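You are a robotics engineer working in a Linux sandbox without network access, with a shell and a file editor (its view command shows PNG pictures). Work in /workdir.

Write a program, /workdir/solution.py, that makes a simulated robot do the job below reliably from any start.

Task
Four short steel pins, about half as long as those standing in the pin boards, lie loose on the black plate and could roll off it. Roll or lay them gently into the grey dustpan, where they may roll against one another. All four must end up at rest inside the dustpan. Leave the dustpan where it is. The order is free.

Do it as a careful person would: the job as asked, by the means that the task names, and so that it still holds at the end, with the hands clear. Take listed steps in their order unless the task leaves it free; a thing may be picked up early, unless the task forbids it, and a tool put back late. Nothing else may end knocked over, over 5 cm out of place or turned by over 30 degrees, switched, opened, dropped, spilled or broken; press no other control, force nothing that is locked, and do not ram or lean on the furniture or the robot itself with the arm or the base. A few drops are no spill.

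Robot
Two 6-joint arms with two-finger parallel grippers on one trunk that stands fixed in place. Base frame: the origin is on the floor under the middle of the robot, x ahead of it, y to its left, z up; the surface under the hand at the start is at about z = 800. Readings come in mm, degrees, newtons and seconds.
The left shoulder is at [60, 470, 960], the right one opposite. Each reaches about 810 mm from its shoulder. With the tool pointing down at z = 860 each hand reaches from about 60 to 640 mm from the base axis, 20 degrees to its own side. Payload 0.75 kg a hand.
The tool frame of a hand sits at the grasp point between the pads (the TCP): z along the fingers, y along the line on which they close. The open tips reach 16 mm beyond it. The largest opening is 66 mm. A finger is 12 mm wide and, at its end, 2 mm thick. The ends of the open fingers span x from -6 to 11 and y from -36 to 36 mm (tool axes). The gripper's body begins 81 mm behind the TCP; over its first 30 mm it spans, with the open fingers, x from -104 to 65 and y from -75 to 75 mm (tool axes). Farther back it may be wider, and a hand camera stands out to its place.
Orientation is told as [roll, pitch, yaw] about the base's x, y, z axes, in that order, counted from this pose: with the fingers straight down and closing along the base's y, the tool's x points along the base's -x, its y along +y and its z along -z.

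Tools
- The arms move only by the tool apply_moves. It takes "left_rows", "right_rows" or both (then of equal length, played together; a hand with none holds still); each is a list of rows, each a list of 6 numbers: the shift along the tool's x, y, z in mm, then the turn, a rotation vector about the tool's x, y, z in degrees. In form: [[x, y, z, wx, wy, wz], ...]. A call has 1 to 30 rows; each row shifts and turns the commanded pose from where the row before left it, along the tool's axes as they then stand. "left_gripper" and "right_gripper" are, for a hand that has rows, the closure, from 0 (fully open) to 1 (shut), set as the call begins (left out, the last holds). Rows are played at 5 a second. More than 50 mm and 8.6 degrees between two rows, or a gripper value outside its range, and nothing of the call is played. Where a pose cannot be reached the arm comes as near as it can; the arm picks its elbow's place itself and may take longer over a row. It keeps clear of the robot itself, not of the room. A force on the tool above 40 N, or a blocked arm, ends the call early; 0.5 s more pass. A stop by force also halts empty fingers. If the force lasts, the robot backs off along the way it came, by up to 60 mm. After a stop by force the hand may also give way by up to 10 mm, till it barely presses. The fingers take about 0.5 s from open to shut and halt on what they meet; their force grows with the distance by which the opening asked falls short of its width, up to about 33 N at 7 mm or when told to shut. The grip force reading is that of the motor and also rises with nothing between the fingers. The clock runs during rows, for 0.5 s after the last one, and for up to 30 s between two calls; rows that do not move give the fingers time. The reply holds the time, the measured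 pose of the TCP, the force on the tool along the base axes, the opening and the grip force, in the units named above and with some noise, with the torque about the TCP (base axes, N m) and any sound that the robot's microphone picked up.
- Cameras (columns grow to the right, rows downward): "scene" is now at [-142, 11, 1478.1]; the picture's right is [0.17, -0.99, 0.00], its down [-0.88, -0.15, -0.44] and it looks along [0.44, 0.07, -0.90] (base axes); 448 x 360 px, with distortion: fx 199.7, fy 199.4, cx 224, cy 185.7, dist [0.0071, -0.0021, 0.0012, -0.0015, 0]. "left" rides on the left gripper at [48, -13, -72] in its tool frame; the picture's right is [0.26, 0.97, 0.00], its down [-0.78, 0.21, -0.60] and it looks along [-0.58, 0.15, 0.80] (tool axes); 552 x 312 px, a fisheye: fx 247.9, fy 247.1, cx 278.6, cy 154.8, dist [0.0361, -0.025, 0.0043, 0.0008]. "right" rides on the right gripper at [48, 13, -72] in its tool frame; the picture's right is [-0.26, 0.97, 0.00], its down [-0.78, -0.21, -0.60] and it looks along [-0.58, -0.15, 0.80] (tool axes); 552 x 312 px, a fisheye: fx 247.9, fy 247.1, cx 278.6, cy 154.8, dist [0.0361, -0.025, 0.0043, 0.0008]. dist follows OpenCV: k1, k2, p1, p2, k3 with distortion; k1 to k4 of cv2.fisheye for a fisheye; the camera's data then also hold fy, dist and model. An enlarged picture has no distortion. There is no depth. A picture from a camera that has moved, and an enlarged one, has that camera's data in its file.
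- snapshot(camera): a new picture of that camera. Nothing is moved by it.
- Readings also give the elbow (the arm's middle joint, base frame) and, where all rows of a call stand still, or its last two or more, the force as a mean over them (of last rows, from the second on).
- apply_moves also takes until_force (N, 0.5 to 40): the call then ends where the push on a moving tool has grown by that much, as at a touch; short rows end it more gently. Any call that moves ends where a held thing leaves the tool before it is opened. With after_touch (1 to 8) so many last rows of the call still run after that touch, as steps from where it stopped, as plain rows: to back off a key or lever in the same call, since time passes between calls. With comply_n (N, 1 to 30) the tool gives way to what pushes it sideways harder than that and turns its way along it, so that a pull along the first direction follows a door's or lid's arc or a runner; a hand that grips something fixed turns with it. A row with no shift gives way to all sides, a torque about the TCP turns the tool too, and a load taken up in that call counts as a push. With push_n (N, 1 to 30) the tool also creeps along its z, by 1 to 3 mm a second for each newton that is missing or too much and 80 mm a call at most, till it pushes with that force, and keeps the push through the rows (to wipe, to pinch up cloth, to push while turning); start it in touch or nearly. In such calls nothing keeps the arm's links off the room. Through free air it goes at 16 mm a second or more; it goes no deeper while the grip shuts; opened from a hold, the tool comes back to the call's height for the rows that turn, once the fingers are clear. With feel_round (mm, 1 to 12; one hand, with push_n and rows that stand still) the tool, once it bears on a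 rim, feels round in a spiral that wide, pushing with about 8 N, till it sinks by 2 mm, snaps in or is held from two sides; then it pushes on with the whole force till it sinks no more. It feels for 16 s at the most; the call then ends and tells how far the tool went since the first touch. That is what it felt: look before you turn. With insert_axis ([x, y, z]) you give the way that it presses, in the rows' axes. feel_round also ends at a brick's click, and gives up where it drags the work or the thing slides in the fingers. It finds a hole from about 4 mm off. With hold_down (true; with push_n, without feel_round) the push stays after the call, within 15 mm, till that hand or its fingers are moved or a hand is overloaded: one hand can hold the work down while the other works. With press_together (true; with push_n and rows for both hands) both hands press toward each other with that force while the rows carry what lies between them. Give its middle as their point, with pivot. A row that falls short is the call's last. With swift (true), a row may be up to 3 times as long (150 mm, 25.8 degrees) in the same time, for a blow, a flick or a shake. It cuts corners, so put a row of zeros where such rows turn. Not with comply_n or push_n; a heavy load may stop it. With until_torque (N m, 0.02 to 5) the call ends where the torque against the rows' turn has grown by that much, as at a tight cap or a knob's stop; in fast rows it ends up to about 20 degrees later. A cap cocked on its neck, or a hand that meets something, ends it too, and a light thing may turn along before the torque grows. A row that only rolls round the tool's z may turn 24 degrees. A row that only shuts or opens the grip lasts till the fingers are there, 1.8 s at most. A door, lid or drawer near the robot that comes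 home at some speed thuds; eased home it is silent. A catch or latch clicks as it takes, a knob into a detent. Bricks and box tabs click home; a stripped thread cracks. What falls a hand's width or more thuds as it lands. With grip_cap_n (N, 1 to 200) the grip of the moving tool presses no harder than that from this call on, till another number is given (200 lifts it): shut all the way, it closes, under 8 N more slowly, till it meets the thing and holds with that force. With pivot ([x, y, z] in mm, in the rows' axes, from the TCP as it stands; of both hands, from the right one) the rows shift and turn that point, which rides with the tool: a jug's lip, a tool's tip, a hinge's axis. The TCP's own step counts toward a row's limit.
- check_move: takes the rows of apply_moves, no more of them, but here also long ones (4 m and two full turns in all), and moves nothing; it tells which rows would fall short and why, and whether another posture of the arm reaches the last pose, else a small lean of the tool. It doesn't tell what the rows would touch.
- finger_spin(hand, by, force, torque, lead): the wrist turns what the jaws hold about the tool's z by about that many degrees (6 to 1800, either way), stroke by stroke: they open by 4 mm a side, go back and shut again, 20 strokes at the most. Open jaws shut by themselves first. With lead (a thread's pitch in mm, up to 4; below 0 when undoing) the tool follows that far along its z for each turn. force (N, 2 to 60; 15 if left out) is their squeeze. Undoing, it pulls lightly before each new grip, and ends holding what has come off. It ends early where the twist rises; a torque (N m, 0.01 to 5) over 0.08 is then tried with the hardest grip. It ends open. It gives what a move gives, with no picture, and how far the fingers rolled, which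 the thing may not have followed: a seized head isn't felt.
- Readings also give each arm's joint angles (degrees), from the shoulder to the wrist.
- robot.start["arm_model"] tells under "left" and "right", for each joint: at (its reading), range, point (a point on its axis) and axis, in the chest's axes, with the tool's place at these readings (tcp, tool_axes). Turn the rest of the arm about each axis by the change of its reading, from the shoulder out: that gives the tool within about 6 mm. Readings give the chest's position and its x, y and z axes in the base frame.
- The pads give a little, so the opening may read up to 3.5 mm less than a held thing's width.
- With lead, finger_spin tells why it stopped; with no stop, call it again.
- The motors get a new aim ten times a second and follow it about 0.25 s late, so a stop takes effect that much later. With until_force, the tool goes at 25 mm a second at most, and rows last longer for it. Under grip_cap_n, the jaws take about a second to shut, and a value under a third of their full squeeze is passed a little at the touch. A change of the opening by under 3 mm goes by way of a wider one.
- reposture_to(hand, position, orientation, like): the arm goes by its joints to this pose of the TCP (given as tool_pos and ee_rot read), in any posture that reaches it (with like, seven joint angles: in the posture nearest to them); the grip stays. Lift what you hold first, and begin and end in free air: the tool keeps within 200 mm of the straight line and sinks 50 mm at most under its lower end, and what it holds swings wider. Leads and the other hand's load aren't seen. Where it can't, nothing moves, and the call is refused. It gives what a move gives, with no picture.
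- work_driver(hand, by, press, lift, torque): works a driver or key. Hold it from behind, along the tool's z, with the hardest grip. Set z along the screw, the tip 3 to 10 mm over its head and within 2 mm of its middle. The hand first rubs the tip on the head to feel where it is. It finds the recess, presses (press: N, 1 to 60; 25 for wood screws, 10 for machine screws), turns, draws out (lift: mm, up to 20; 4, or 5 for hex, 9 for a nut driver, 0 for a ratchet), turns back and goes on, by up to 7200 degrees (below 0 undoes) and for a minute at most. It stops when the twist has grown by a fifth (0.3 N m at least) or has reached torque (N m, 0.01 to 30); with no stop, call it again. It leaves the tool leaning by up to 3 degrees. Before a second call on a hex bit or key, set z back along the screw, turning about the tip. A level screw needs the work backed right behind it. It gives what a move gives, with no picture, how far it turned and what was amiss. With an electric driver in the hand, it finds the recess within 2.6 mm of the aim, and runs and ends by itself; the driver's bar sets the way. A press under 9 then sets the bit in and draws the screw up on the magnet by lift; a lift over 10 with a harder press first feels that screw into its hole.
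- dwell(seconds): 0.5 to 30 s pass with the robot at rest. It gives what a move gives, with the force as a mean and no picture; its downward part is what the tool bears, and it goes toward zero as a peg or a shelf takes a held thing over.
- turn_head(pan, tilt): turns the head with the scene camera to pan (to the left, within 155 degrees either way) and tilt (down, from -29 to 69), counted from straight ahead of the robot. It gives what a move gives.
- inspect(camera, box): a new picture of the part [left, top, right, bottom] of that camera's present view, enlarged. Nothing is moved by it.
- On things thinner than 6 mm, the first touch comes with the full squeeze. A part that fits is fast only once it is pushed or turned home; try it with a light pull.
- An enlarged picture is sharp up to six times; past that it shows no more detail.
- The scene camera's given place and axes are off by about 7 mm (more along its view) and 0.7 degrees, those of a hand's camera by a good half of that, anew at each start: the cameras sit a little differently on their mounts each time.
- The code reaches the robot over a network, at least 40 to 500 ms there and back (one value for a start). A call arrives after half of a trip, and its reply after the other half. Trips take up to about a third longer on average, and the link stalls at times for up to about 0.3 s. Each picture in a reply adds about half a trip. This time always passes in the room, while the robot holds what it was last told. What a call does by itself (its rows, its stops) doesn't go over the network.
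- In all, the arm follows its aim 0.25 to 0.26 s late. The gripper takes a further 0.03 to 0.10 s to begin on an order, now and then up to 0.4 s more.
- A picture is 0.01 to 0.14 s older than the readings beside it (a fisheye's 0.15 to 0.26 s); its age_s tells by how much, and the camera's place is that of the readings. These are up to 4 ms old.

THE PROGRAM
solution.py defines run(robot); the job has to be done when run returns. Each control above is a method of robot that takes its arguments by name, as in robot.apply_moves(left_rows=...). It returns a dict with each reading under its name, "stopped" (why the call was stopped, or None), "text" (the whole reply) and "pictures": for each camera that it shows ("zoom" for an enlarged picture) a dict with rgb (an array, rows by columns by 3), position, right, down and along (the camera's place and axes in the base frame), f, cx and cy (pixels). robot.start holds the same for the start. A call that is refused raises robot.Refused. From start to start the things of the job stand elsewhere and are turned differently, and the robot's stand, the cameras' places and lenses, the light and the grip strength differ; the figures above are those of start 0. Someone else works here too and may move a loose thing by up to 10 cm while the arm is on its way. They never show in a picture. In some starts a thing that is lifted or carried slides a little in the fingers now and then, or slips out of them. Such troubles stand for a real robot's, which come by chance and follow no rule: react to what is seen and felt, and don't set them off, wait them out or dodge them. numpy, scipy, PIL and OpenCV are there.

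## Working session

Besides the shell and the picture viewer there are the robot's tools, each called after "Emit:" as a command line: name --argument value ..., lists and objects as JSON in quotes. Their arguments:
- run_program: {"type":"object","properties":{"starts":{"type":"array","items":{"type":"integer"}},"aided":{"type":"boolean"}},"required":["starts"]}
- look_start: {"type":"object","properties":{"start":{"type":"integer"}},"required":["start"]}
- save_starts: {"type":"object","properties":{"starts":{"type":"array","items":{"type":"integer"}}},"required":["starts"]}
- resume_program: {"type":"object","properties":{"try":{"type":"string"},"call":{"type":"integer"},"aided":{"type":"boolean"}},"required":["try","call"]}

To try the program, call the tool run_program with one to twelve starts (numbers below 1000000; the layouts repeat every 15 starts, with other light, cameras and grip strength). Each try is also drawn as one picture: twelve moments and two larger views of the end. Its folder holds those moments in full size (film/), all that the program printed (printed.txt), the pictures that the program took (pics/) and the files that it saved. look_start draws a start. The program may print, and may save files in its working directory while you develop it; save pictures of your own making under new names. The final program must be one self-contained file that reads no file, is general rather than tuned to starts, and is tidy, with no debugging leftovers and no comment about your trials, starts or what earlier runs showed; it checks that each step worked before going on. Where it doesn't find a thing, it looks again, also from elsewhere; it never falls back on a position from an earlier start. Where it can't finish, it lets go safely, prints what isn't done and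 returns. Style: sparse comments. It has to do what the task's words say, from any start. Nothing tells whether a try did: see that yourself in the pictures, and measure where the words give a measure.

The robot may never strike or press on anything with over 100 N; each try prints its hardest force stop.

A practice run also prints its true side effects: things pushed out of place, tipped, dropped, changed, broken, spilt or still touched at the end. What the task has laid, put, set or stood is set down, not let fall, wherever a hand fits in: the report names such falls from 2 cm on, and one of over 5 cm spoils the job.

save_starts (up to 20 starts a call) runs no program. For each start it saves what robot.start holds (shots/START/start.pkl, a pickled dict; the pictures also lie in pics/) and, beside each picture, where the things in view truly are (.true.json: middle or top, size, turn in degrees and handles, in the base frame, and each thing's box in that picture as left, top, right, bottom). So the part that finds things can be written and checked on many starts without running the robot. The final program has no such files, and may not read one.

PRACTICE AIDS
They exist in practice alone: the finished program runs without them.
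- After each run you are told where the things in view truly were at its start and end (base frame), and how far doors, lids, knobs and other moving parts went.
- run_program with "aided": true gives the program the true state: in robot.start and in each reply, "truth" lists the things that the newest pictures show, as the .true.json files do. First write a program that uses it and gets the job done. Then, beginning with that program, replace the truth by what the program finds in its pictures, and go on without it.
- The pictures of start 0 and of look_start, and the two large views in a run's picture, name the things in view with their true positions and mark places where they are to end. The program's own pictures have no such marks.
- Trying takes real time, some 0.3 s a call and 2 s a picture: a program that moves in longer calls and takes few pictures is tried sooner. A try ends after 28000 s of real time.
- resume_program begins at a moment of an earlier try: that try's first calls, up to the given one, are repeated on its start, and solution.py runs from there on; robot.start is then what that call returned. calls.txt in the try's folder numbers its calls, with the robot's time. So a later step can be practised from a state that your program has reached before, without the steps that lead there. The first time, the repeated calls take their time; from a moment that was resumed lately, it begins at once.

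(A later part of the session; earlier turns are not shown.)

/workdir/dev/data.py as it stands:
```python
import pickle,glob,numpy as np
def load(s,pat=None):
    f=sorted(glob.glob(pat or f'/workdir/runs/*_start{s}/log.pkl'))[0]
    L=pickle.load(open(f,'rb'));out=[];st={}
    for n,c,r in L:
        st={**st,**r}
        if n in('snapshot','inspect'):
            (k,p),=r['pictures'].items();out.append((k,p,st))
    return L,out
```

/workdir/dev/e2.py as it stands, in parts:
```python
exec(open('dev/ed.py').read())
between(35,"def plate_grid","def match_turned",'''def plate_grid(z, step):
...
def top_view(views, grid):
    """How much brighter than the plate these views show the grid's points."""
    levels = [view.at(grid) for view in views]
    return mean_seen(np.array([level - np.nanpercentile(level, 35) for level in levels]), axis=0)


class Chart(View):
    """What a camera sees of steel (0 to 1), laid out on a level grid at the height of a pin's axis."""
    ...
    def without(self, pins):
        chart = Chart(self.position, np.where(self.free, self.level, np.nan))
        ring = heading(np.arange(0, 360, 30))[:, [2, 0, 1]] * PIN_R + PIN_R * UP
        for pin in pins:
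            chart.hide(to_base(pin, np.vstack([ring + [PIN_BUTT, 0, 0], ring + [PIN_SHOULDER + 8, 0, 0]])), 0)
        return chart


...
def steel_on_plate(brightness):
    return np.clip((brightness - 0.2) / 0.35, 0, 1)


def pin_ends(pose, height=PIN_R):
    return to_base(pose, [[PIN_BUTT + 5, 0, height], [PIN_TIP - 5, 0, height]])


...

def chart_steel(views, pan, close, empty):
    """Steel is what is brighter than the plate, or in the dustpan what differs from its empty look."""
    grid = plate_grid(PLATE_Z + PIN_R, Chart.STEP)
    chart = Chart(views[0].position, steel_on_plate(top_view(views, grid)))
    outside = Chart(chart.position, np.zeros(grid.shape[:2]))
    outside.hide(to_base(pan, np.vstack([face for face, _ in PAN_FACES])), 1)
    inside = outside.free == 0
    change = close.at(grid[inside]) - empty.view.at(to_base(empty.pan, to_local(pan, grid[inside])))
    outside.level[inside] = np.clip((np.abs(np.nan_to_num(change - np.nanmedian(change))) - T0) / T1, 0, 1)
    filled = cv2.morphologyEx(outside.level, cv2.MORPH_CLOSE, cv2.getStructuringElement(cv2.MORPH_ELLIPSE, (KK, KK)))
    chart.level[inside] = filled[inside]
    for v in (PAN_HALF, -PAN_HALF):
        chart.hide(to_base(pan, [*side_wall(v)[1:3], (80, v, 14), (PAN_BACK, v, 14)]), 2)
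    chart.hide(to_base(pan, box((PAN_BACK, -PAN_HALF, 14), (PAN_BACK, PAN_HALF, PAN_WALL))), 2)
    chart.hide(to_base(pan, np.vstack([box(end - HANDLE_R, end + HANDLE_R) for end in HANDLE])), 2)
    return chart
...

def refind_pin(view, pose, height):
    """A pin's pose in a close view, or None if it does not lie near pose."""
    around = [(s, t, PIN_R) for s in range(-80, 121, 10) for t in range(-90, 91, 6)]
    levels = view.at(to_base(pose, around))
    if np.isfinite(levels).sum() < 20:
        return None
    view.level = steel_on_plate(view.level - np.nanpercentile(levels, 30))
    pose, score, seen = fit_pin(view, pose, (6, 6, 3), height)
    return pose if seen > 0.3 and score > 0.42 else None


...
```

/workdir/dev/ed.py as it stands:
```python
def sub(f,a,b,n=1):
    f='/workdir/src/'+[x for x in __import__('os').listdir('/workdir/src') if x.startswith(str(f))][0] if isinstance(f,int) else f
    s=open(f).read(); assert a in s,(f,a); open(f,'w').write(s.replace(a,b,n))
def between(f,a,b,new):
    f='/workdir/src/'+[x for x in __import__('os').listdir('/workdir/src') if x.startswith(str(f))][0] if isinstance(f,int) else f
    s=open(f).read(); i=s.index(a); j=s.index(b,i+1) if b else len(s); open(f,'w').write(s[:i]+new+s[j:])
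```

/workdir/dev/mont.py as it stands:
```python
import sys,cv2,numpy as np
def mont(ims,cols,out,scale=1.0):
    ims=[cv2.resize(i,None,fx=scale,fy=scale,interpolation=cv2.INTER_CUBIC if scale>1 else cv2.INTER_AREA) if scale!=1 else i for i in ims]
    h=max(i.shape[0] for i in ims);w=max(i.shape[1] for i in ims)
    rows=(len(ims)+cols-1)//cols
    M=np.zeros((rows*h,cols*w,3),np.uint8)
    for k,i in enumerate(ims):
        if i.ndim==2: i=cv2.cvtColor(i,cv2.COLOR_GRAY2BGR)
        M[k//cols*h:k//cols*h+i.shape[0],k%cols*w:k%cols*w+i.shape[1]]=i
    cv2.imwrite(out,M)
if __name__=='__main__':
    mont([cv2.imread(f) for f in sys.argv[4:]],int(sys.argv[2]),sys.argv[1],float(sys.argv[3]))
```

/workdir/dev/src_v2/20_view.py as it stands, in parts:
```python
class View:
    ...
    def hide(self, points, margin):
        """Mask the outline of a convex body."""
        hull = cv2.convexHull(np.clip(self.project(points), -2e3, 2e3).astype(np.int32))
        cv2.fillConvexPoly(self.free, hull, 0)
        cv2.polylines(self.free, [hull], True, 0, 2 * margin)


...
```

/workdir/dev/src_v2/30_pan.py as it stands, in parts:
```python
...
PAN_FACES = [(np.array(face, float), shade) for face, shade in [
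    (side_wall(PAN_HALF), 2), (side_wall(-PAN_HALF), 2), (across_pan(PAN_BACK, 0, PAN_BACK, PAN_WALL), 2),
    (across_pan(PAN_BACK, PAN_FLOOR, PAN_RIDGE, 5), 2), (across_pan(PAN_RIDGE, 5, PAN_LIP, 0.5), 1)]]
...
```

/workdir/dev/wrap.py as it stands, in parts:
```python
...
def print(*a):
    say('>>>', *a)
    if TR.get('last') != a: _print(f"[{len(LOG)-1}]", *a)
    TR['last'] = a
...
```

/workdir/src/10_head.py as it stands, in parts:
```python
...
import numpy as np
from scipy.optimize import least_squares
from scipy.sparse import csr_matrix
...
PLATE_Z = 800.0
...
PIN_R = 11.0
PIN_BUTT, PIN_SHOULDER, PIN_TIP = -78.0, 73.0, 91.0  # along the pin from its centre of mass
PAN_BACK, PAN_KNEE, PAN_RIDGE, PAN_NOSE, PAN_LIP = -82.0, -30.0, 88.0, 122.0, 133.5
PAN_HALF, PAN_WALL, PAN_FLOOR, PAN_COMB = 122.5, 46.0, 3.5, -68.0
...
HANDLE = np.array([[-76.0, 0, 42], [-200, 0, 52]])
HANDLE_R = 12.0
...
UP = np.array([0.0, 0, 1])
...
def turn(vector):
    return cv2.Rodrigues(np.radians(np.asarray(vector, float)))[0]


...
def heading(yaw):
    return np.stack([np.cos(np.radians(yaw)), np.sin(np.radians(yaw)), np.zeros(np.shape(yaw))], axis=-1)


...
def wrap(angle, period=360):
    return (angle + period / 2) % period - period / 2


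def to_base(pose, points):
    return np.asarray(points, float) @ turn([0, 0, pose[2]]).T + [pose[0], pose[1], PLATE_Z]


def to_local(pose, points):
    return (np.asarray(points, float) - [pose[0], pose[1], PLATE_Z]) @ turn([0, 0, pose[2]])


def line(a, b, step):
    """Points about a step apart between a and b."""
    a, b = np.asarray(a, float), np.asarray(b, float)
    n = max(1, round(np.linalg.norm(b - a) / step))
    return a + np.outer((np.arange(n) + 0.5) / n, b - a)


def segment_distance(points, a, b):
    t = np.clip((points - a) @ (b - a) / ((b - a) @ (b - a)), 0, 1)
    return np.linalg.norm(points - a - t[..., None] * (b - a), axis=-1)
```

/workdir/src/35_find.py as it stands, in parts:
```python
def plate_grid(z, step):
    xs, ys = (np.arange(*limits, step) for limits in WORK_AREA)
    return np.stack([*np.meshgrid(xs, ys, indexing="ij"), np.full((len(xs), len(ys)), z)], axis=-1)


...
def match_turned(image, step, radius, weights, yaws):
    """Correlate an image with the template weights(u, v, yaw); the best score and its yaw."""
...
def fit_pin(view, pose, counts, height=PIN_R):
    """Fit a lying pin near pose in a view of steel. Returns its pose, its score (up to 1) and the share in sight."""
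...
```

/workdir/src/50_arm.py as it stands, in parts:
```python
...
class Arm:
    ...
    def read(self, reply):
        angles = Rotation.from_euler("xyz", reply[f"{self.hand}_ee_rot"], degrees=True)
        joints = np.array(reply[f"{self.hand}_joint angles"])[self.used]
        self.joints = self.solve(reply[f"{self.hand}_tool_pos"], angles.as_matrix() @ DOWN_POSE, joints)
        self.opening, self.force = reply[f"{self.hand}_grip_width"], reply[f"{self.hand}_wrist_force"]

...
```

View /workdir/dev/m1.png

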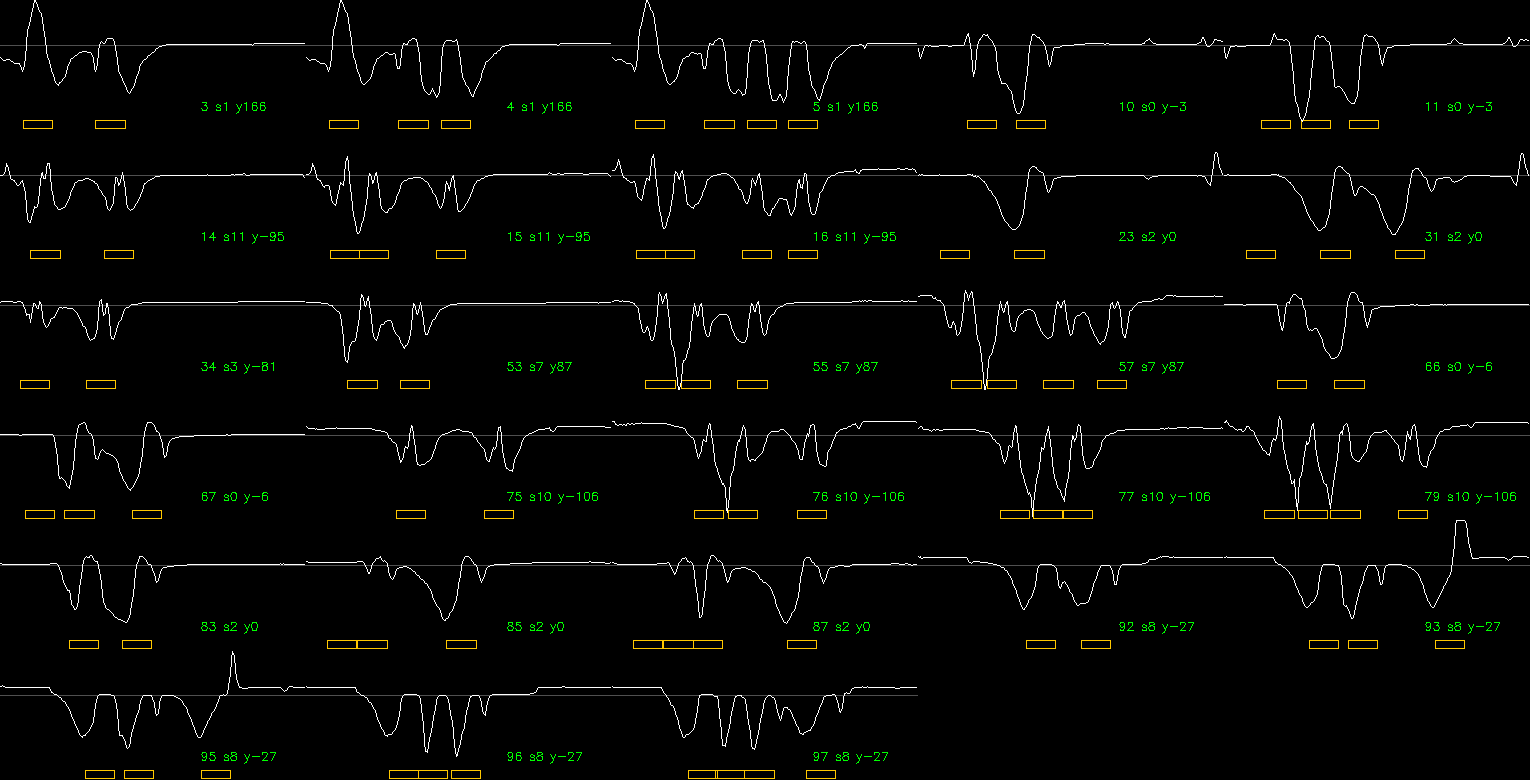

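```bash
cd /workdir; cat > dev/e3.py <<'E'
exec(open('dev/ed.py').read())
between(35,"def chart_steel","def refind_pin",'''def chart_plate(views, pan):
    """A chart of the plate, without the dustpan and the large bright things that border on the plate."""
    chart = Chart(views[0].position, steel_on_plate(top_view(views, plate_grid(PLATE_Z + PIN_R, Chart.STEP))))
    chart.hide(to_base(pan, np.vstack([face for face, _ in PAN_FACES])), 1)
    chart.hide(to_base(pan, np.vstack([box(end - HANDLE_R, end + HANDLE_R) for end in HANDLE])), 1)
    _, labels, stats, _ = cv2.connectedComponentsWithStats((chart.level > 0.4) * chart.free)
    large = stats[:, 2:4].max(axis=1) * Chart.STEP > 360
    large[labels[[0, -1]]] = True
    large[0] = False
    chart.level[large[labels]] = 0
    return chart


def pins_on_plate(chart):
    """The poses of the pins in a chart. Each one found is masked, so that those that touch it stand out."""
    grid = plate_grid(PLATE_Z + PIN_R, 2.5)
    found = []
    for _ in range(8):
        rest = chart.without(found)
        match, yaws = match_turned(rest.at(grid) - 0.5, 2.5, 102, pin_template, range(0, 180, 4))
        at = np.unravel_index(match.argmax(), match.shape)
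        if match[at] < 0.15:
            break
        fits = [fit_pin(rest, np.array([*grid[at][:2], yaws[at] + flip]), (5, 1, 1)) for flip in (0, 180)]
        found.append(max(fits, key=lambda fit: fit[1])[0])
    fits = [fit_pin(chart.without(found[:i] + found[i + 1:]), pose, (2, 1, 1)) for i, pose in enumerate(found)]
    return fits


def apart(pin, others):
    spine = line(*pin_ends(pin), 10)
    return all(segment_distance(spine, *pin_ends(other)).min() > 1.5 * PIN_R for other in others)


def pins_in_pan(now, empty):
    """The pins in and at the dustpan. Against its empty look, each is a highlight between dark rims."""
    along, across = np.meshgrid(np.arange(-200, 201, 8.0), np.arange(-160, 161.0), indexing="ij")
    candidates = []
    for yaw in range(0, 180, 3):
        points = np.dstack([along, across, 0 * along]) @ turn([0, 0, yaw]).T + [25, 0, PAN_FLOOR + PIN_R + 4]
        change = now.view.at(to_base(now.pan, points)) - empty.view.at(to_base(empty.pan, points))
        change = gaussian_filter1d(np.nan_to_num(change), 0.7, axis=0)
        slope = np.gradient(change, axis=1)
        rising = maximum_filter1d(slope, 9, axis=1, origin=4)
        falling = maximum_filter1d(-slope, 9, axis=1, origin=-4)
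        shine = np.clip((np.minimum(rising, falling) - 0.02) / 0.04, 0, 1)
        score = gaussian_filter1d(uniform_filter1d(shine, 19, axis=0, mode="constant"), 3, axis=1)
        for at in zip(*np.nonzero((score == maximum_filter(score, (9, 11))) & (score > 0.2))):
            middle = points[at] - (PIN_BUTT + PIN_SHOULDER) / 2 * heading(yaw)
            candidates.append((score[at], np.array([*to_base(now.pan, middle)[:2], now.pan[2] + yaw])))
    pins = [];S=[]
    for sc, pin in sorted(candidates, key=lambda candidate: -candidate[0]):
        if apart(pin, pins):
            pins.append(pin);S.append((pin,sc,1))
    return S


''')
sub(10,"from scipy.optimize","from scipy.ndimage import gaussian_filter1d, maximum_filter, maximum_filter1d, uniform_filter1d\nfrom scipy.optimize")
E
python3 dev/e3.py
cat > dev/c8.py <<'E'
exec(open('dev/lib.py').read())
D=pickle.load(open('dev/inpan.pkl','rb'));ims=[]
mode=sys.argv[1];sel=[int(a) for a in sys.argv[2:]] or range(len(D))
t0=time.time();last=None
for k in sel:
    run,s,c,empty,V,pan,T=D[k]
    isin=lambda t:abs(to_local(pan,t[:3])[0]-20)<115 and abs(to_local(pan,t[:3])[1])<125
    T=sorted([t for t in T if isin(t)==(mode=='pan') and t[2]>790],key=lambda t:to_local(pan,t[:3])[0])
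    key=np.round(np.ravel([t[:2] for t in T])/8).tolist()
    if key==last: continue
    last=key
    F=pins_in_pan(SimpleNamespace(view=V[2],pan=pan),empty) if mode=='pan' else pins_on_plate(chart_plate(V[:2],pan));out=[];used=set()
    for t in T:
        l=to_local(pan,t[:3]);inp=isin(t)
        d=[abs((to_base(p,[0,0,0])-t[:3])@heading(t[3]+90))+0.2*abs((to_base(p,[0,0,0])-t[:3])@heading(t[3])) for p,_,_ in F]
        i=int(np.argmin(d)) if F else 0
        tag=f'u{l[0]:.0f}' if inp else 'P'
        if not F or d[i]>14: out.append(f'{tag}:MISS');continue
        used.add(i);p,sc,se=F[i];e=to_base(p,[0,0,0])-t[:3]
        out.append(f'{tag}:{sc:.2f}'+(f'({e@heading(pan[2]):.0f},{e@heading(pan[2]+90):.0f},{wrap(p[2]-t[3],180):.0f})' if inp else f'/{se:.1f}'))
    print(k,s,*out,'| X',*[f'{sc:.2f}/{se:.1f}'+(f'@{to_local(pan,to_base(p,[0,0,0]))[:2].round()}' if mode=='pan' else '') for i,(p,sc,se) in enumerate(F) if i not in used and sc>0.3])
print((time.time()-t0)/len(sel))
E
python3 dev/c8.py pan | cut -c1-170
```

```text
0 1 | X
1 1 u-36:0.79(1,-2,0) | X 0.94/1.0@[174. -49.] 0.76/1.0@[129. 162.]
3 1 u-67:0.96(3,-0,0) u-12:0.75(1,-4,0) | X 0.94/1.0@[174. -49.] 0.71/1.0@[126. 155.] 0.46/1.0@[154. 104.]
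4 1 u-67:0.96(3,-0,0) u-14:0.78(0,6,-1) u18:0.76(0,9,0) | X 0.94/1.0@[174. -49.] 0.71/1.0@[126. 155.] 0.44/1.0@[156.  96.]
5 1 u-67:0.96(3,-0,0) u-14:0.78(0,6,-1) u18:0.77(0,9,0) u49:0.78(0,13,0) | X 0.94/1.0@[174. -49.] 0.71/1.0@[126. 155.] 0.46/1.0@[156.  96.]
6 0 | X
8 0 u-38:0.76(1,11,0) | X 0.96/1.0@[162. -88.] 0.66/1.0@[141. 143.] 0.45/1.0@[-156. -159.] 0.44/1.0@[219. -42.] 0.39/1.0@[-131. -177.] 0.34/1.0@[ 216. -112.]
9 0 u-48:0.73(-0,5,0) | X 0.73/1.0@[160. -56.] 0.69/1.0@[-11. 127.] 0.55/1.0@[142. 143.] 0.47/1.0@[  42. -122.] 0.40/1.0@[-131. -177.] 0.39/1.0@[-162.    2.] 0.34/1.0@[17
10 0 u-47:0.77(1,5,1) u-10:0.75(1,1,1) | X 0.73/1.0@[160. -56.] 0.69/1.0@[  5. 126.] 0.56/1.0@[142. 136.] 0.47/1.0@[  42. -122.] 0.41/1.0@[178. 139.] 0.40/1.0@[-131. -177
11 0 u-56:MISS u-26:0.78(1,-7,0) u10:0.73(2,3,0) | X 0.73/1.0@[160. -56.] 0.69/1.0@[  5. 126.] 0.63/1.0@[-125.   11.] 0.56/1.0@[142. 136.] 0.47/1.0@[  42. -122.] 0.40/1.0
12 11 | X
13 11 u-17:0.79(1,-0,-1) | X 0.39/1.0@[-32. 193.]
14 11 u-61:0.88(1,-13,-1) u-5:0.81(1,-7,-1) | X 0.64/1.0@[-86. -22.] 0.37/1.0@[ 10. 179.]
15 11 u-66:0.95(2,-13,-1) u-44:0.90(0,-5,-1) u14:0.80(0,-2,0) | X 0.65/1.0@[-86. -22.] 0.37/1.0@[ 10. 179.]
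16 11 u-66:0.94(2,-13,-1) u-44:0.88(0,-5,-1) u14:0.80(1,-10,0) u49:0.82(0,-6,0) | X 0.59/1.0@[-86. -22.] 0.55/1.0@[ 32. -29.] 0.37/1.0@[ 10. 179.]
17 2 | X
20 2 u-25:0.66(1,2,1) | X 0.89/1.0@[ 123. -126.] 0.62/1.0@[127. 130.] 0.54/1.0@[201. -91.] 0.38/1.0@[185. 122.] 0.36/1.0@[ 174. -126.]
23 2 u-67:MISS u-11:0.60(2,-5,-1) | X 0.89/1.0@[ 123. -126.] 0.62/1.0@[127. 130.] 0.54/1.0@[201. -91.] 0.38/1.0@[185. 122.] 0.36/1.0@[ 174. -126.]
31 2 u-67:MISS u-11:0.62(2,-5,-1) u45:0.53(3,-5,1) | X 0.88/1.0@[ 123. -125.] 0.62/1.0@[127. 130.] 0.54/1.0@[201. -91.] 0.38/1.0@[185. 122.] 0.35/1.0@[ 174. -126.]
32 3 | X
33 3 u-44:0.83(1,3,0) | X
34 3 u-69:0.74(2,-27,3) u-19:0.83(1,-9,0) | X
35 3 u-69:0.74(2,-27,3) u-19:0.83(1,-9,0) | X
36 3 u-69:0.74(2,-27,3) u-19:0.83(1,-9,0) | X
38 4 | X
52 7 u-32:0.80(0,19,0) | X 0.41/1.0@[191. 114.] 0.41/1.0@[169. 170.]
53 7 u-52:0.82(0,19,-1) u-13:0.80(1,17,0) | X 0.53/1.0@[-35.  26.] 0.41/1.0@[171. 138.]
55 7 u-58:0.90(1,19,0) u-32:0.80(1,9,0) u11:0.76(1,13,0) | X 0.44/1.0@[-14.  27.] 0.41/1.0@[170. 138.]
57 7 u-58:0.89(1,19,0) u-32:0.78(1,9,0) u11:0.77(1,21,0) u51:0.82(1,14,0) | X 0.44/1.0@[-14.  27.] 0.41/1.0@[171. 138.]
58 0 | X
59 0 u13:0.70(1,6,1) | X 0.84/1.0@[141. 135.] 0.59/1.0@[-132. -169.] 0.48/1.0@[228. 125.] 0.31/1.0@[155.  14.]
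61 0 u-15:0.75(1,1,0) | X 0.84/1.0@[141. 127.] 0.58/1.0@[-132. -169.] 0.47/1.0@[228. 125.] 0.31/1.0@[155.  14.]
62 2 | X
65 0 u-11:0.77(2,-1,1) | X
66 0 u-44:0.80(1,1,1) u-1:0.74(1,7,0) | X 0.47/1.0@[-156. -159.] 0.39/1.0@[-131. -177.]
67 0 u-65:MISS u-35:0.79(0,11,2) u15:0.73(1,13,0) | X 0.46/1.0@[-156. -159.] 0.38/1.0@[-131. -177.] 0.37/1.0@[-17.  -5.]
71 10 | X
72 10 u13:0.87(1,-4,0) | X
74 10 u-16:0.88(-0,-2,-2) | X
75 10 u-16:0.87(-0,-2,-2) u50:0.88(1,-4,0) | X
76 10 u-22:0.89(1,-3,1) u4:0.92(-1,-5,2) u56:0.86(0,-7,-1) | X 0.37/1.0@[-53. 182.] 0.32/1.0@[231. -89.]
77 10 u-22:0.91(2,-4,1) u3:0.96(0,-5,2) u25:0.89(-0,-8,0) | X 0.36/1.0@[-53. 182.] 0.32/1.0@[230. -90.]
79 10 u-53:0.92(1,-4,0) u-28:0.95(0,-4,-1) u-4:0.87(-0,0,-1) u47:0.84(1,0,0) | X 0.37/1.0@[-53. 182.] 0.32/1.0@[231. -89.]
80 2 | X
81 2 u-13:0.63(2,10,1) | X
83 2 u-32:0.69(2,-0,1) u8:0.58(2,5,2) | X
85 2 u-68:MISS u-45:0.49(2,5,-1) u22:0.58(2,4,1) | X
87 2 u-68:MISS u-45:0.55(2,13,-1) u-23:0.66(2,11,2) u48:0.57(3,3,1) | X
88 4 | X
89 4 u-4:0.96(1,7,0) | X
90 8 | X
91 8 u-3:0.57(2,9,0) | X
92 8 u-3:0.54(2,1,0) u39:0.52(3,-4,0) | X
93 8 u-20:0.57(2,0,1) u10:0.62(2,-5,1) u75:0.91(5,-1,0) | X
95 8 u-20:0.58(1,-8,1) u10:0.64(2,-4,-2) u68:0.87(8,-5,1) | X
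96 8 u-21:0.58(1,-8,1) u1:0.71(4,4,-2) u25:0.69(3,-3,-1) | X
97 8 u-26:0.60(1,-5,0) u-6:0.75(2,5,0) u16:0.71(3,7,0) u62:0.34(6,-5,5) | X
0.11936431028405015
```

```bash
cd /workdir; cat > dev/e4.py <<'E'
exec(open('dev/ed.py').read())
between(35,"def apart","def refind_pin",'''def apart(pin, others):
    spine = line(*pin_ends(pin), 10)
    return all(segment_distance(spine, *pin_ends(other)).mean() > 19 and
               segment_distance(spine, *pin_ends(other)).min() > PIN_R for other in others)


def pins_in_pan(now, empty):
    """The pins on the dustpan's floor and lip. Against its empty look, each is a highlight between dark rims."""
    along, across = np.meshgrid(np.arange(-200, 201, 8.0), np.arange(-160, 161.0), indexing="ij")
    candidates = []
    for yaw in range(0, 180, 3):
        points = np.dstack([along, across, 0 * along]) @ turn([0, 0, yaw]).T + [25, 0, PAN_FLOOR + PIN_R + 4]
        change = now.view.at(to_base(now.pan, points)) - empty.view.at(to_base(empty.pan, points))
        slope = np.gradient(gaussian_filter1d(np.nan_to_num(change), 0.7, axis=0), axis=1)
        rims = np.minimum(maximum_filter1d(slope, 11, origin=5), maximum_filter1d(-slope, 11, origin=-5))
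        u, v, _ = points.transpose(2, 0, 1)
        shine = np.clip((rims - 0.015) / 0.04, 0, 1) * ((u > PAN_BACK + 6) & (u < PAN_LIP) & (np.abs(v) < PAN_HALF - 12))
        score = gaussian_filter1d(uniform_filter1d(shine, 19, axis=0, mode="constant"), 3.5)
        for at in zip(*np.nonzero((score == maximum_filter(score, (9, 11))) & (score > 0.2))):
            candidates.append((score[at], np.array([*to_base(now.pan, points[at])[:2], now.pan[2] + yaw])))
    pins = [];S=[]
    for sc, pin in sorted(candidates, key=lambda candidate: -candidate[0]):
        if apart(pin, pins):
            pins.append(pin);S.append((pin,sc,1))
    return S


''')
E
python3 dev/e4.py; python3 dev/c8.py pan | grep -v "^[0-9]* [0-9]* | X$" | sed 's/,-\?[0-9]*)/)/g' | cut -c1-150; python3 dev/c8.py plate | cut -c1-100 | awk '{printf "%s ;  ", $0} NR%2==0{print ""}'
```

```text
1 1 u-36:0.90(1,3) | X
3 1 u-67:0.98(3,5) u-12:0.88(1,2) | X 0.41/1.0@[-31.   0.]
4 1 u-67:0.98(3,5) u-14:0.89(0,3) u18:0.89(0,7) | X
5 1 u-67:0.98(3,5) u-14:0.89(0,3) u18:0.90(0,7) u49:0.90(0,-6) | X
8 0 u-38:0.90(1,-8) | X
9 0 u-48:0.86(-0,3) | X
10 0 u-47:0.89(-0,3) u-10:0.88(1,6) | X
11 0 u-56:0.69(0,7) u-26:0.90(1,-1) u10:0.88(2,9) | X
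13 11 u-17:0.81(1,-11) | X
14 11 u-61:0.91(-0,-15) u-5:0.82(1,-9) | X
15 11 u-66:0.96(3,-16) u-44:MISS u14:0.80(0,-4) | X
16 11 u-66:0.95(3,-16) u-44:MISS u14:0.83(1,-12) u49:0.85(-1,-8) | X
20 2 u-25:0.83(1,-8) | X 0.78/1.0@[124. -37.]
23 2 u-67:MISS u-11:0.80(2,-7) | X 0.78/1.0@[124. -37.]
31 2 u-67:MISS u-11:0.81(2,-7) u45:0.76(3,-7) | X 0.77/1.0@[124. -37.]
33 3 u-44:0.83(1,0) | X
34 3 u-69:0.74(2,-8) u-19:0.84(1,-12) | X 0.31/1.0@[-45. -32.]
35 3 u-69:0.74(2,-8) u-19:0.84(1,-12) | X 0.32/1.0@[-45. -32.]
36 3 u-69:0.74(2,-8) u-19:0.84(1,-12) | X 0.30/1.0@[-45. -32.]
52 7 u-32:0.82(0,17) | X
53 7 u-52:0.86(0,17) u-13:0.82(-0,15) | X
55 7 u-58:0.94(1,16) u-32:0.84(-1,2) u11:0.79(1,10) | X 0.63/1.0@[-14.  26.]
57 7 u-58:0.93(1,16) u-32:0.82(-1,2) u11:MISS u51:0.84(1,11) | X 0.82/1.0@[28. 24.] 0.62/1.0@[-14.  26.]
59 0 u13:0.85(1,-4) | X
61 0 u-15:0.88(0,6) | X
65 0 u-11:0.89(2,5) | X
66 0 u-44:0.91(1,6) u-1:0.88(2,-4) | X
67 0 u-65:MISS u-35:0.90(0,8) u15:0.87(0,10) | X 0.62/1.0@[-17. -14.]
72 10 u13:0.85(1,-7) | X
74 10 u-16:0.86(-0,-4) | X
75 10 u-16:0.86(-0,-4) u50:0.87(1,-6) | X
76 10 u-22:0.94(2,-3) u4:0.95(-1,0) u56:0.87(0,-9) | X
77 10 u-22:0.94(2,-4) u3:0.98(0,1) u25:0.91(-0,-11) | X
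79 10 u-53:0.94(2,-7) u-28:0.97(0,-6) u-4:0.89(-1,-12) u47:0.85(1,-2) | X
81 2 u-13:0.81(2,-0) | X
83 2 u-32:0.87(1,-3) u8:0.79(2,-6) | X
85 2 u-68:MISS u-45:0.65(2,3) u22:0.78(2,1) | X
87 2 u-68:MISS u-45:0.71(3,11) u-23:0.83(2,9) u48:0.79(3,-7) | X
89 4 u-4:0.98(1,4) | X
91 8 u-3:0.80(2,6) | X
92 8 u-3:0.78(2,6) u39:0.78(3,-7) | X
93 8 u-20:0.80(2,-2) u10:0.82(2,-8) u75:0.95(5,-4) | X
95 8 u-20:0.80(1,-10) u10:0.83(1,-8) u68:0.90(6,-8) | X
96 8 u-21:0.80(1,-11) u1:0.87(4,2) u25:0.85(3,-6) | X
97 8 u-26:0.81(1,-7) u-6:0.89(2,2) u16:0.86(3,-4) u62:0.56(4,-2) | X
0.1142187094201847
0 1 P:0.78/1.0 P:0.82/0.5 P:0.77/1.0 P:0.77/1.0 | X 0.82/0.5 0.52/1.0 0.82/0.5 0.82/0.5 ;  1 1 P:0.82/0.5 P:0.77/1.0 P:0.77/1.0 | X 0.52/1.0 0.82/0.5 0.82/0.5 0.82/0.5 0.82/0.5 ;  
2 1 P:0.81/0.4 P:0.77/1.0 P:0.77/1.0 | X 0.81/0.5 0.52/1.0 0.81/0.4 0.81/0.4 0.81/0.4 ;  3 1 P:0.80/0.4 P:0.77/1.0 | X 0.81/0.4 0.52/1.0 0.80/0.4 0.82/0.5 ;  
4 1 P:0.80/0.4 | X 0.81/0.4 0.52/1.0 0.80/0.4 0.82/0.5 ;  5 1 | X 0.52/1.0 ;  
6 0 P:0.80/1.0 P:0.83/0.5 P:0.83/0.5 P:0.79/1.0 | X 0.83/0.5 0.55/1.0 0.83/0.5 0.83/0.5 ;  7 0 P:0.80/1.0 P:0.80/1.0 P:0.80/0.9 P:0.77/0.6 | X 0.63/0.4 0.44/0.7 0.46/0.6 0.45/0.7 ;  
8 0 P:0.80/1.0 P:0.83/0.5 P:0.78/0.6 | X 0.83/0.5 0.45/0.7 0.65/0.4 0.46/0.6 0.45/0.7 ;  9 0 P:0.79/1.0 P:0.83/0.5 P:0.78/0.6 | X 0.64/0.4 0.43/0.7 0.45/0.6 0.45/0.7 0.83/0.5 ;  
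10 0 P:0.82/0.5 P:0.79/0.6 | X 0.83/0.5 0.64/0.4 0.43/0.7 0.44/0.6 0.45/0.7 0.83/0.5 ;  11 0 P:0.77/0.5 | X 0.64/0.4 0.78/0.4 0.44/0.6 0.58/0.6 0.54/0.5 ;  
12 11 P:0.78/1.0 P:0.81/0.4 P:0.76/1.0 P:0.78/1.0 | X 0.81/0.4 0.53/1.0 0.81/0.4 0.81/0.4 ;  13 11 P:0.81/0.4 P:0.77/1.0 P:0.78/1.0 | X 0.81/0.4 0.53/1.0 0.81/0.4 0.81/0.4 0.81/0.4 ;  
14 11 P:0.82/0.5 P:0.82/0.5 | X 0.81/0.4 0.53/1.0 0.81/0.4 0.82/0.5 0.82/0.5 0.82/0.5 ;  15 11 P:0.82/0.5 | X 0.53/1.0 0.82/0.5 0.82/0.5 0.82/0.5 0.82/0.5 0.82/0.5 0.82/0.5 ;  
16 11 | X 0.53/1.0 ;  17 2 P:0.79/1.0 P:0.77/1.0 P:0.82/0.5 P:0.82/1.0 | X 0.83/0.5 0.55/1.0 0.82/0.5 0.82/0.5 ;  
18 2 P:0.77/1.0 P:0.77/1.0 P:0.83/0.5 P:0.81/1.0 | X 0.83/0.5 0.55/1.0 0.83/0.5 0.83/0.5 ;  19 2 P:0.76/1.0 P:0.83/0.5 P:0.81/1.0 | X 0.83/0.5 0.55/1.0 0.83/0.5 0.83/0.5 0.83/0.5 ;  
20 2 P:0.83/0.5 P:0.82/1.0 | X 0.83/0.5 0.55/1.0 0.83/0.5 0.83/0.5 0.83/0.5 0.83/0.5 ;  21 2 P:0.83/0.5 P:0.81/1.0 | X 0.55/1.0 0.83/0.5 0.83/0.5 0.83/0.5 0.83/0.5 0.83/0.5 ;  
22 2 P:0.83/0.5 P:0.79/0.5 | X 0.83/0.5 0.55/1.0 0.78/0.5 0.83/0.5 0.83/0.5 0.83/0.5 ;  23 2 P:0.83/0.5 | X 0.83/0.5 0.55/1.0 0.83/0.5 0.83/0.5 0.83/0.5 0.83/0.5 0.83/0.5 ;  
24 2 P:0.82/0.5 | X 0.82/0.5 0.55/1.0 0.82/0.5 0.82/0.5 0.82/0.5 0.82/0.5 0.82/0.5 ;  25 2 P:0.76/0.3 | X 0.55/1.0 0.78/0.4 0.78/0.3 0.77/0.3 0.78/0.4 0.79/0.4 0.79/0.4 ;  
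26 2 P:0.75/1.0 | X 0.55/1.0 ;  27 2 P:0.83/0.5 | X 0.55/1.0 0.82/0.5 0.82/0.5 0.82/0.5 0.82/0.5 0.82/0.5 0.82/0.5 ;  
28 2 P:0.83/0.5 | X 0.83/0.5 0.55/1.0 0.83/0.5 0.83/0.5 0.83/0.5 0.83/0.5 0.83/0.5 ;  29 2 P:0.82/0.5 | X 0.83/0.5 0.55/1.0 0.82/0.5 0.82/0.5 0.82/0.5 0.82/0.5 0.82/0.5 ;  
31 2 | X 0.55/1.0 ;  32 3 P:0.80/1.0 P:0.82/0.5 P:0.81/0.5 P:0.77/1.0 | X 0.81/0.5 0.52/1.0 0.82/0.5 0.81/0.5 ;  
33 3 P:0.80/1.0 P:0.82/0.5 P:0.77/1.0 | X 0.52/1.0 0.81/0.5 0.81/0.5 0.81/0.5 0.81/0.5 ;  34 3 P:0.78/0.5 P:0.82/0.5 | X 0.52/1.0 0.81/0.4 0.81/0.4 0.76/0.5 ;  
35 3 P:0.82/0.5 P:0.79/1.0 | X 0.83/0.5 0.52/1.0 0.82/0.5 0.82/0.5 0.82/0.5 0.82/0.5 ;  36 3 P:0.78/1.0 P:0.83/0.5 | X 0.52/1.0 0.83/0.5 0.83/0.5 0.83/0.5 0.83/0.5 0.83/0.5 ;  
37 3 P:0.79/1.0 P:0.83/0.5 | X 0.52/1.0 0.83/0.5 0.83/0.5 0.83/0.5 0.83/0.5 0.83/0.5 ;  38 4 P:0.82/0.5 P:0.80/1.0 P:0.82/0.5 P:0.73/1.0 | X 0.83/0.5 0.53/1.0 0.82/0.5 0.82/0.5 ;  
39 4 P:0.83/0.5 P:0.80/1.0 P:0.78/1.0 P:0.73/1.0 | X 0.53/1.0 0.82/0.5 0.82/0.5 0.82/0.5 ;  41 4 P:0.78/1.0 P:0.83/0.5 P:0.78/1.0 P:0.73/1.0 | X 0.53/1.0 0.82/0.5 0.82/0.5 0.82/0.5 ;  
42 4 P:0.83/0.5 P:0.80/1.0 P:0.78/1.0 P:0.73/1.0 | X 0.83/0.5 0.53/1.0 0.82/0.5 0.83/0.5 ;  44 4 P:0.81/0.5 P:0.80/1.0 P:0.78/1.0 P:0.73/1.0 | X 0.53/1.0 0.81/0.5 0.81/0.5 0.81/0.5 ;  
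45 4 P:0.80/0.5 P:0.80/1.0 P:0.78/1.0 P:0.73/1.0 | X 0.53/1.0 0.80/0.5 0.80/0.5 0.80/0.5 ;  47 4 P:0.81/0.5 P:0.79/1.0 P:0.82/0.5 P:0.73/1.0 | X 0.83/0.5 0.81/0.5 0.53/1.0 0.83/0.5 ;  
48 4 P:0.75/1.0 P:0.83/0.5 P:0.78/1.0 P:0.73/1.0 | X 0.53/1.0 0.82/0.5 0.82/0.5 0.82/0.5 ;  50 7 P:0.80/1.0 P:0.80/1.0 P:0.82/0.5 P:0.79/1.0 | X 0.82/0.5 0.54/1.0 0.82/0.5 0.82/0.5 ;  
51 7 P:0.80/1.0 P:0.82/0.5 P:0.82/0.5 P:0.79/1.0 | X 0.83/0.5 0.54/1.0 0.82/0.5 0.82/0.5 ;  52 7 P:0.80/1.0 P:0.83/0.5 P:0.78/1.0 | X 0.83/0.5 0.54/1.0 0.83/0.5 0.83/0.5 0.83/0.5 ;  
53 7 P:0.80/1.0 P:0.83/0.5 | X 0.83/0.5 0.54/1.0 0.83/0.5 0.83/0.5 0.83/0.5 0.83/0.5 ;  54 7 P:0.80/1.0 P:0.82/0.5 | X 0.54/1.0 0.81/0.5 0.82/0.5 0.82/0.5 0.82/0.5 0.82/0.5 ;  
55 7 P:0.83/0.5 | X 0.83/0.5 0.54/1.0 0.83/0.5 0.83/0.5 0.83/0.5 0.83/0.5 0.83/0.5 ;  56 7 P:0.81/0.5 | X 0.81/0.4 0.54/1.0 0.80/0.4 0.80/0.4 0.80/0.4 0.80/0.4 0.80/0.4 ;  
57 7 | X 0.54/1.0 ;  58 0 P:0.80/1.0 P:0.83/0.5 P:0.83/0.5 P:0.80/1.0 | X 0.83/0.5 0.56/1.0 0.83/0.5 0.83/0.5 ;  
59 0 P:0.78/1.0 P:0.83/0.5 P:0.80/1.0 | X 0.56/1.0 0.82/0.5 0.82/0.5 0.82/0.5 0.82/0.5 ;  60 0 P:0.79/1.0 P:0.83/0.5 P:0.80/1.0 | X 0.56/1.0 0.82/0.5 0.82/0.5 0.82/0.5 0.82/0.5 ;  
61 0 P:0.83/0.5 P:0.80/1.0 P:0.82/1.0 | X 0.56/1.0 0.82/0.5 0.82/0.5 0.82/0.5 0.82/0.5 ;  62 2 P:0.78/1.0 P:0.77/1.0 P:0.83/0.5 P:0.82/1.0 | X 0.55/1.0 0.82/0.5 0.82/0.5 0.82/0.5 ;  
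63 4 P:0.78/1.0 P:0.82/0.5 P:0.77/1.0 P:0.73/1.0 | X 0.82/0.5 0.52/1.0 0.82/0.5 0.82/0.5 ;  64 0 P:0.80/1.0 P:0.83/0.5 P:0.83/0.5 P:0.79/1.0 | X 0.83/0.5 0.56/1.0 0.83/0.5 0.83/0.5 ;  
65 0 P:0.78/1.0 P:0.83/0.5 P:0.79/1.0 | X 0.56/1.0 0.83/0.5 0.82/0.5 0.82/0.5 0.82/0.5 ;  66 0 P:0.78/1.0 P:0.82/0.5 | X 0.56/1.0 0.82/0.5 0.82/0.5 0.82/0.5 0.82/0.5 0.82/0.5 ;  
67 0 P:0.83/0.5 | X 0.56/1.0 0.82/0.5 0.82/0.5 0.83/0.5 0.82/0.5 0.82/0.5 0.82/0.5 ;  68 0 P:0.83/0.5 | X 0.56/1.0 0.82/0.5 0.82/0.5 0.82/0.5 0.82/0.5 0.82/0.5 0.82/0.5 ;  
69 0 P:0.82/0.5 | X 0.56/1.0 0.81/0.5 0.81/0.4 0.81/0.4 0.81/0.4 0.81/0.4 0.81/0.4 ;  70 0 P:0.83/0.5 | X 0.56/1.0 0.82/0.5 0.82/0.5 0.82/0.5 0.82/0.5 0.82/0.5 0.82/0.5 ;  
71 10 P:0.80/1.0 P:0.82/0.5 P:0.82/0.5 P:0.77/1.0 | X 0.82/0.5 0.82/0.5 0.51/1.0 0.82/0.5 ;  72 10 P:0.78/1.0 P:0.77/1.0 P:0.83/0.5 | X 0.50/1.0 0.82/0.5 0.82/0.5 0.82/0.5 0.82/0.5 ;  
73 10 P:0.81/0.4 P:0.77/1.0 P:0.77/1.0 | X 0.82/0.5 0.50/1.0 0.81/0.4 0.81/0.4 0.81/0.4 ;  74 10 P:0.78/1.0 P:0.82/0.5 P:0.77/1.0 | X 0.50/1.0 0.82/0.5 0.82/0.5 0.82/0.5 0.82/0.5 ;  
75 10 P:0.77/1.0 P:0.83/0.5 | X 0.83/0.5 0.50/1.0 0.83/0.5 0.83/0.5 0.83/0.5 0.83/0.5 ;  76 10 P:0.83/0.5 | X 0.83/0.5 0.50/1.0 0.83/0.5 0.83/0.5 0.83/0.5 0.83/0.5 0.83/0.5 ;  
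78 10 P:0.81/0.5 | X 0.82/0.5 0.50/1.0 0.80/0.4 ;  79 10 | X 0.50/1.0 ;  
80 2 P:0.79/1.0 P:0.77/1.0 P:0.83/0.5 P:0.83/1.0 | X 0.54/1.0 0.82/0.5 0.83/0.5 0.83/0.5 ;  81 2 P:0.77/1.0 P:0.83/0.5 P:0.83/1.0 | X 0.83/0.5 0.54/1.0 0.83/0.5 0.83/0.5 0.83/0.5 ;  
82 2 P:0.83/0.5 P:0.83/1.0 P:0.77/1.0 | X 0.54/1.0 0.82/0.5 0.83/0.5 0.83/0.5 0.83/0.5 ;  83 2 P:0.83/0.5 P:0.83/1.0 | X 0.54/1.0 0.83/0.5 0.83/0.5 0.83/0.5 0.83/0.5 0.83/0.5 ;  
84 2 P:0.83/0.5 P:0.82/1.0 | X 0.54/1.0 0.83/0.5 0.83/0.5 0.83/0.5 0.83/0.5 0.83/0.5 ;  85 2 P:0.80/0.5 | X 0.54/1.0 0.81/0.5 0.80/0.5 0.80/0.5 0.80/0.5 0.80/0.5 0.80/0.5 ;  
86 2 P:0.83/0.5 | X 0.83/0.5 0.54/1.0 0.83/0.5 0.83/0.5 0.83/0.5 0.83/0.5 0.83/0.5 ;  87 2 | X 0.54/1.0 ;  
88 4 P:0.78/1.0 P:0.80/1.0 P:0.83/0.5 P:0.73/1.0 | X 0.52/1.0 0.82/0.5 0.82/0.5 0.82/0.5 ;  89 4 P:0.83/0.5 P:0.77/1.0 P:0.73/1.0 | X 0.52/1.0 0.82/0.5 0.82/0.5 0.82/0.5 0.82/0.5 ;  
90 8 P:0.80/1.0 P:0.83/0.5 P:0.79/1.0 P:0.80/1.0 | X 0.53/1.0 0.83/0.5 0.83/0.5 0.83/0.5 ;  91 8 P:0.82/0.5 P:0.81/0.4 P:0.80/1.0 | X 0.82/0.5 0.53/1.0 0.81/0.5 0.82/0.5 0.81/0.5 ;  
92 8 P:0.83/0.5 P:0.78/1.0 | X 0.53/1.0 0.82/0.5 ;  93 8 P:0.81/0.5 | X 0.81/0.5 0.53/1.0 0.81/0.5 0.81/0.5 ;  
94 8 P:0.80/0.4 | X 0.81/0.4 0.53/1.0 0.80/0.4 0.80/0.4 0.80/0.4 0.80/0.4 0.80/0.4 ;  95 8 P:0.83/0.5 | X 0.53/1.0 0.83/0.5 0.83/0.5 0.83/0.5 0.83/0.5 0.83/0.5 0.83/0.5 ;  
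96 8 P:0.83/0.5 | X 0.53/1.0 0.83/0.5 0.82/0.5 0.82/0.5 0.82/0.5 0.82/0.5 0.82/0.5 ;  97 8 | X 0.53/1.0 ;  
1.9492417063031877 ;  
```

```bash
cd /workdir; cat > dev/e5.py <<'E'
exec(open('dev/ed.py').read())
between(35,"    def without(self","def match_turned",'''    def without(self, pins):
        """The chart with these pins painted over."""
        chart = Chart(self.position, np.where(self.free, self.level, np.nan))
        ring = heading(np.arange(0, 360, 30))[:, [2, 0, 1]] * PIN_R + PIN_R * UP
        for pin in pins:
            chart.hide(to_base(pin, np.vstack([ring + [PIN_BUTT, 0, 0], ring + [PIN_TIP, 0, 0]])), 0)
        return Chart(self.position, np.where(self.free, chart.level * chart.free, np.nan))


''')
between(35,"def apart","def refind_pin",'''def overlap(pin, other):
    gaps = segment_distance(line(*pin_ends(pin), 10), *pin_ends(other))
    return gaps.min() < PIN_R or np.median(gaps) < 17


def pins_in_pan(now, empty):
    """The pins on the dustpan's floor and lip. Against its empty look, each is a highlight between dark rims."""
    along, across = np.meshgrid(np.arange(-200, 201, 8.0), np.arange(-160, 161.0), indexing="ij")
    eye, height = to_local(now.pan, now.view.position), PAN_FLOOR + PIN_R + 4
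    candidates = []
    for yaw in range(0, 180, 3):
        points = np.dstack([along, across, 0 * along]) @ turn([0, 0, yaw]).T + [25, 0, height]
        beyond = points + (points - eye) * height / (eye[2] - height)
        inside = (points[..., 0] > PAN_BACK + 6) & (beyond[..., 0] < PAN_LIP) & (np.abs(points[..., 1]) < PAN_HALF - 12)
        change = now.view.at(to_base(now.pan, points)) - empty.view.at(to_base(empty.pan, points))
        change = gaussian_filter1d(np.nan_to_num(change - np.nanmedian(change)), 0.7, axis=0)
        slope = np.gradient(change, axis=1)
        rims = np.minimum(maximum_filter1d(slope, 11, origin=5), maximum_filter1d(-slope, 11, origin=-5))
        bright = np.clip(1 + maximum_filter1d(change, 7) / 0.4, 0, 1)
        shine = np.tanh(np.maximum(rims - 0.012, 0) / 0.04) * bright * inside
        score = gaussian_filter1d(uniform_filter1d(shine, 19, axis=0, mode="constant"), 3.5)
        for at in zip(*np.nonzero((score == maximum_filter(score, (9, 11))) & (score > 0.2))):
            candidates.append((score[at], np.array([*to_base(now.pan, points[at])[:2], now.pan[2] + yaw])))
    pins = [];S=[]
    for sc, pin in sorted(candidates, key=lambda candidate: -candidate[0]):
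        if not any(overlap(pin, other) for other in pins):
            pins.append(pin);S.append((pin,sc,1))
    return S


''')
E
python3 dev/e5.py; cat >> dev/c8.py <<'E'
E
python3 dev/c8.py pan | grep -v "^[0-9]* [0-9]* | X$" | sed 's/([-0-9,]*)//g' > /tmp/o; grep "MISS\|@" /tmp/o | cut -c1-150; grep -o ":0\.[0-9]*" /tmp/o | sort | head -8 | tr '\n' ' '; python3 dev/c8.py plate > /tmp/p; grep -o "P:[0-9MISS./]*" /tmp/p | sort | uniq -c | tr '\n' ' '; sed 's/.*| X//' /tmp/p | tr ' ' '\n' | sort | uniq -c | tr '\n' ' '
```

```text
4 1 u-67:0.95 u-14:0.84 u18:0.88 | X 0.36/1.0@[-32.   0.]
5 1 u-67:0.95 u-14:0.84 u18:0.88 u49:0.88 | X 0.36/1.0@[-32.  -0.]
23 2 u-67:MISS u-11:0.72 | X
31 2 u-67:MISS u-11:0.75 u45:0.67 | X
55 7 u-58:0.80 u-32:0.70 u11:0.65 | X 0.31/1.0@[-14.  26.]
57 7 u-58:0.80 u-32:0.67 u11:0.61 u51:0.56 | X 0.30/1.0@[-14.  26.]
67 0 u-65:MISS u-35:0.87 u15:0.83 | X
85 2 u-68:MISS u-45:0.59 u22:0.69 | X
87 2 u-68:MISS u-45:0.65 u-23:0.76 u48:0.70 | X
:0.40 :0.49 :0.53 :0.53 :0.56 :0.56 :0.57 :0.57       2 P:0.71/1.0       1 P:0.72/1.0      11 P:0.73/1.0       3 P:0.74/1.0       5 P:0.75/1.0       4 P:0.76/1.0      37 P:0.77/1.0      36 P:0.78/1.0      23 P:0.79/1.0       1 P:0.80/0.9      44 P:0.80/1.0      17 P:0.81/1.0      12 P:0.82/1.0      10 P:0.83/1.0       9 P:0.84/1.0      92        2 0.31/1.0       2 0.32/1.0       2 0.33/1.0       2 0.34/1.0       4 0.35/1.0       3 0.36/1.0       1 0.45/0.6       3 0.46/0.6       1 0.47/0.6       7 0.50/1.0       1 0.51/1.0      15 0.52/1.0      21 0.53/1.0      16 0.54/1.0      16 0.55/1.0      11 0.56/1.0       1 1.2297131869257714 
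```

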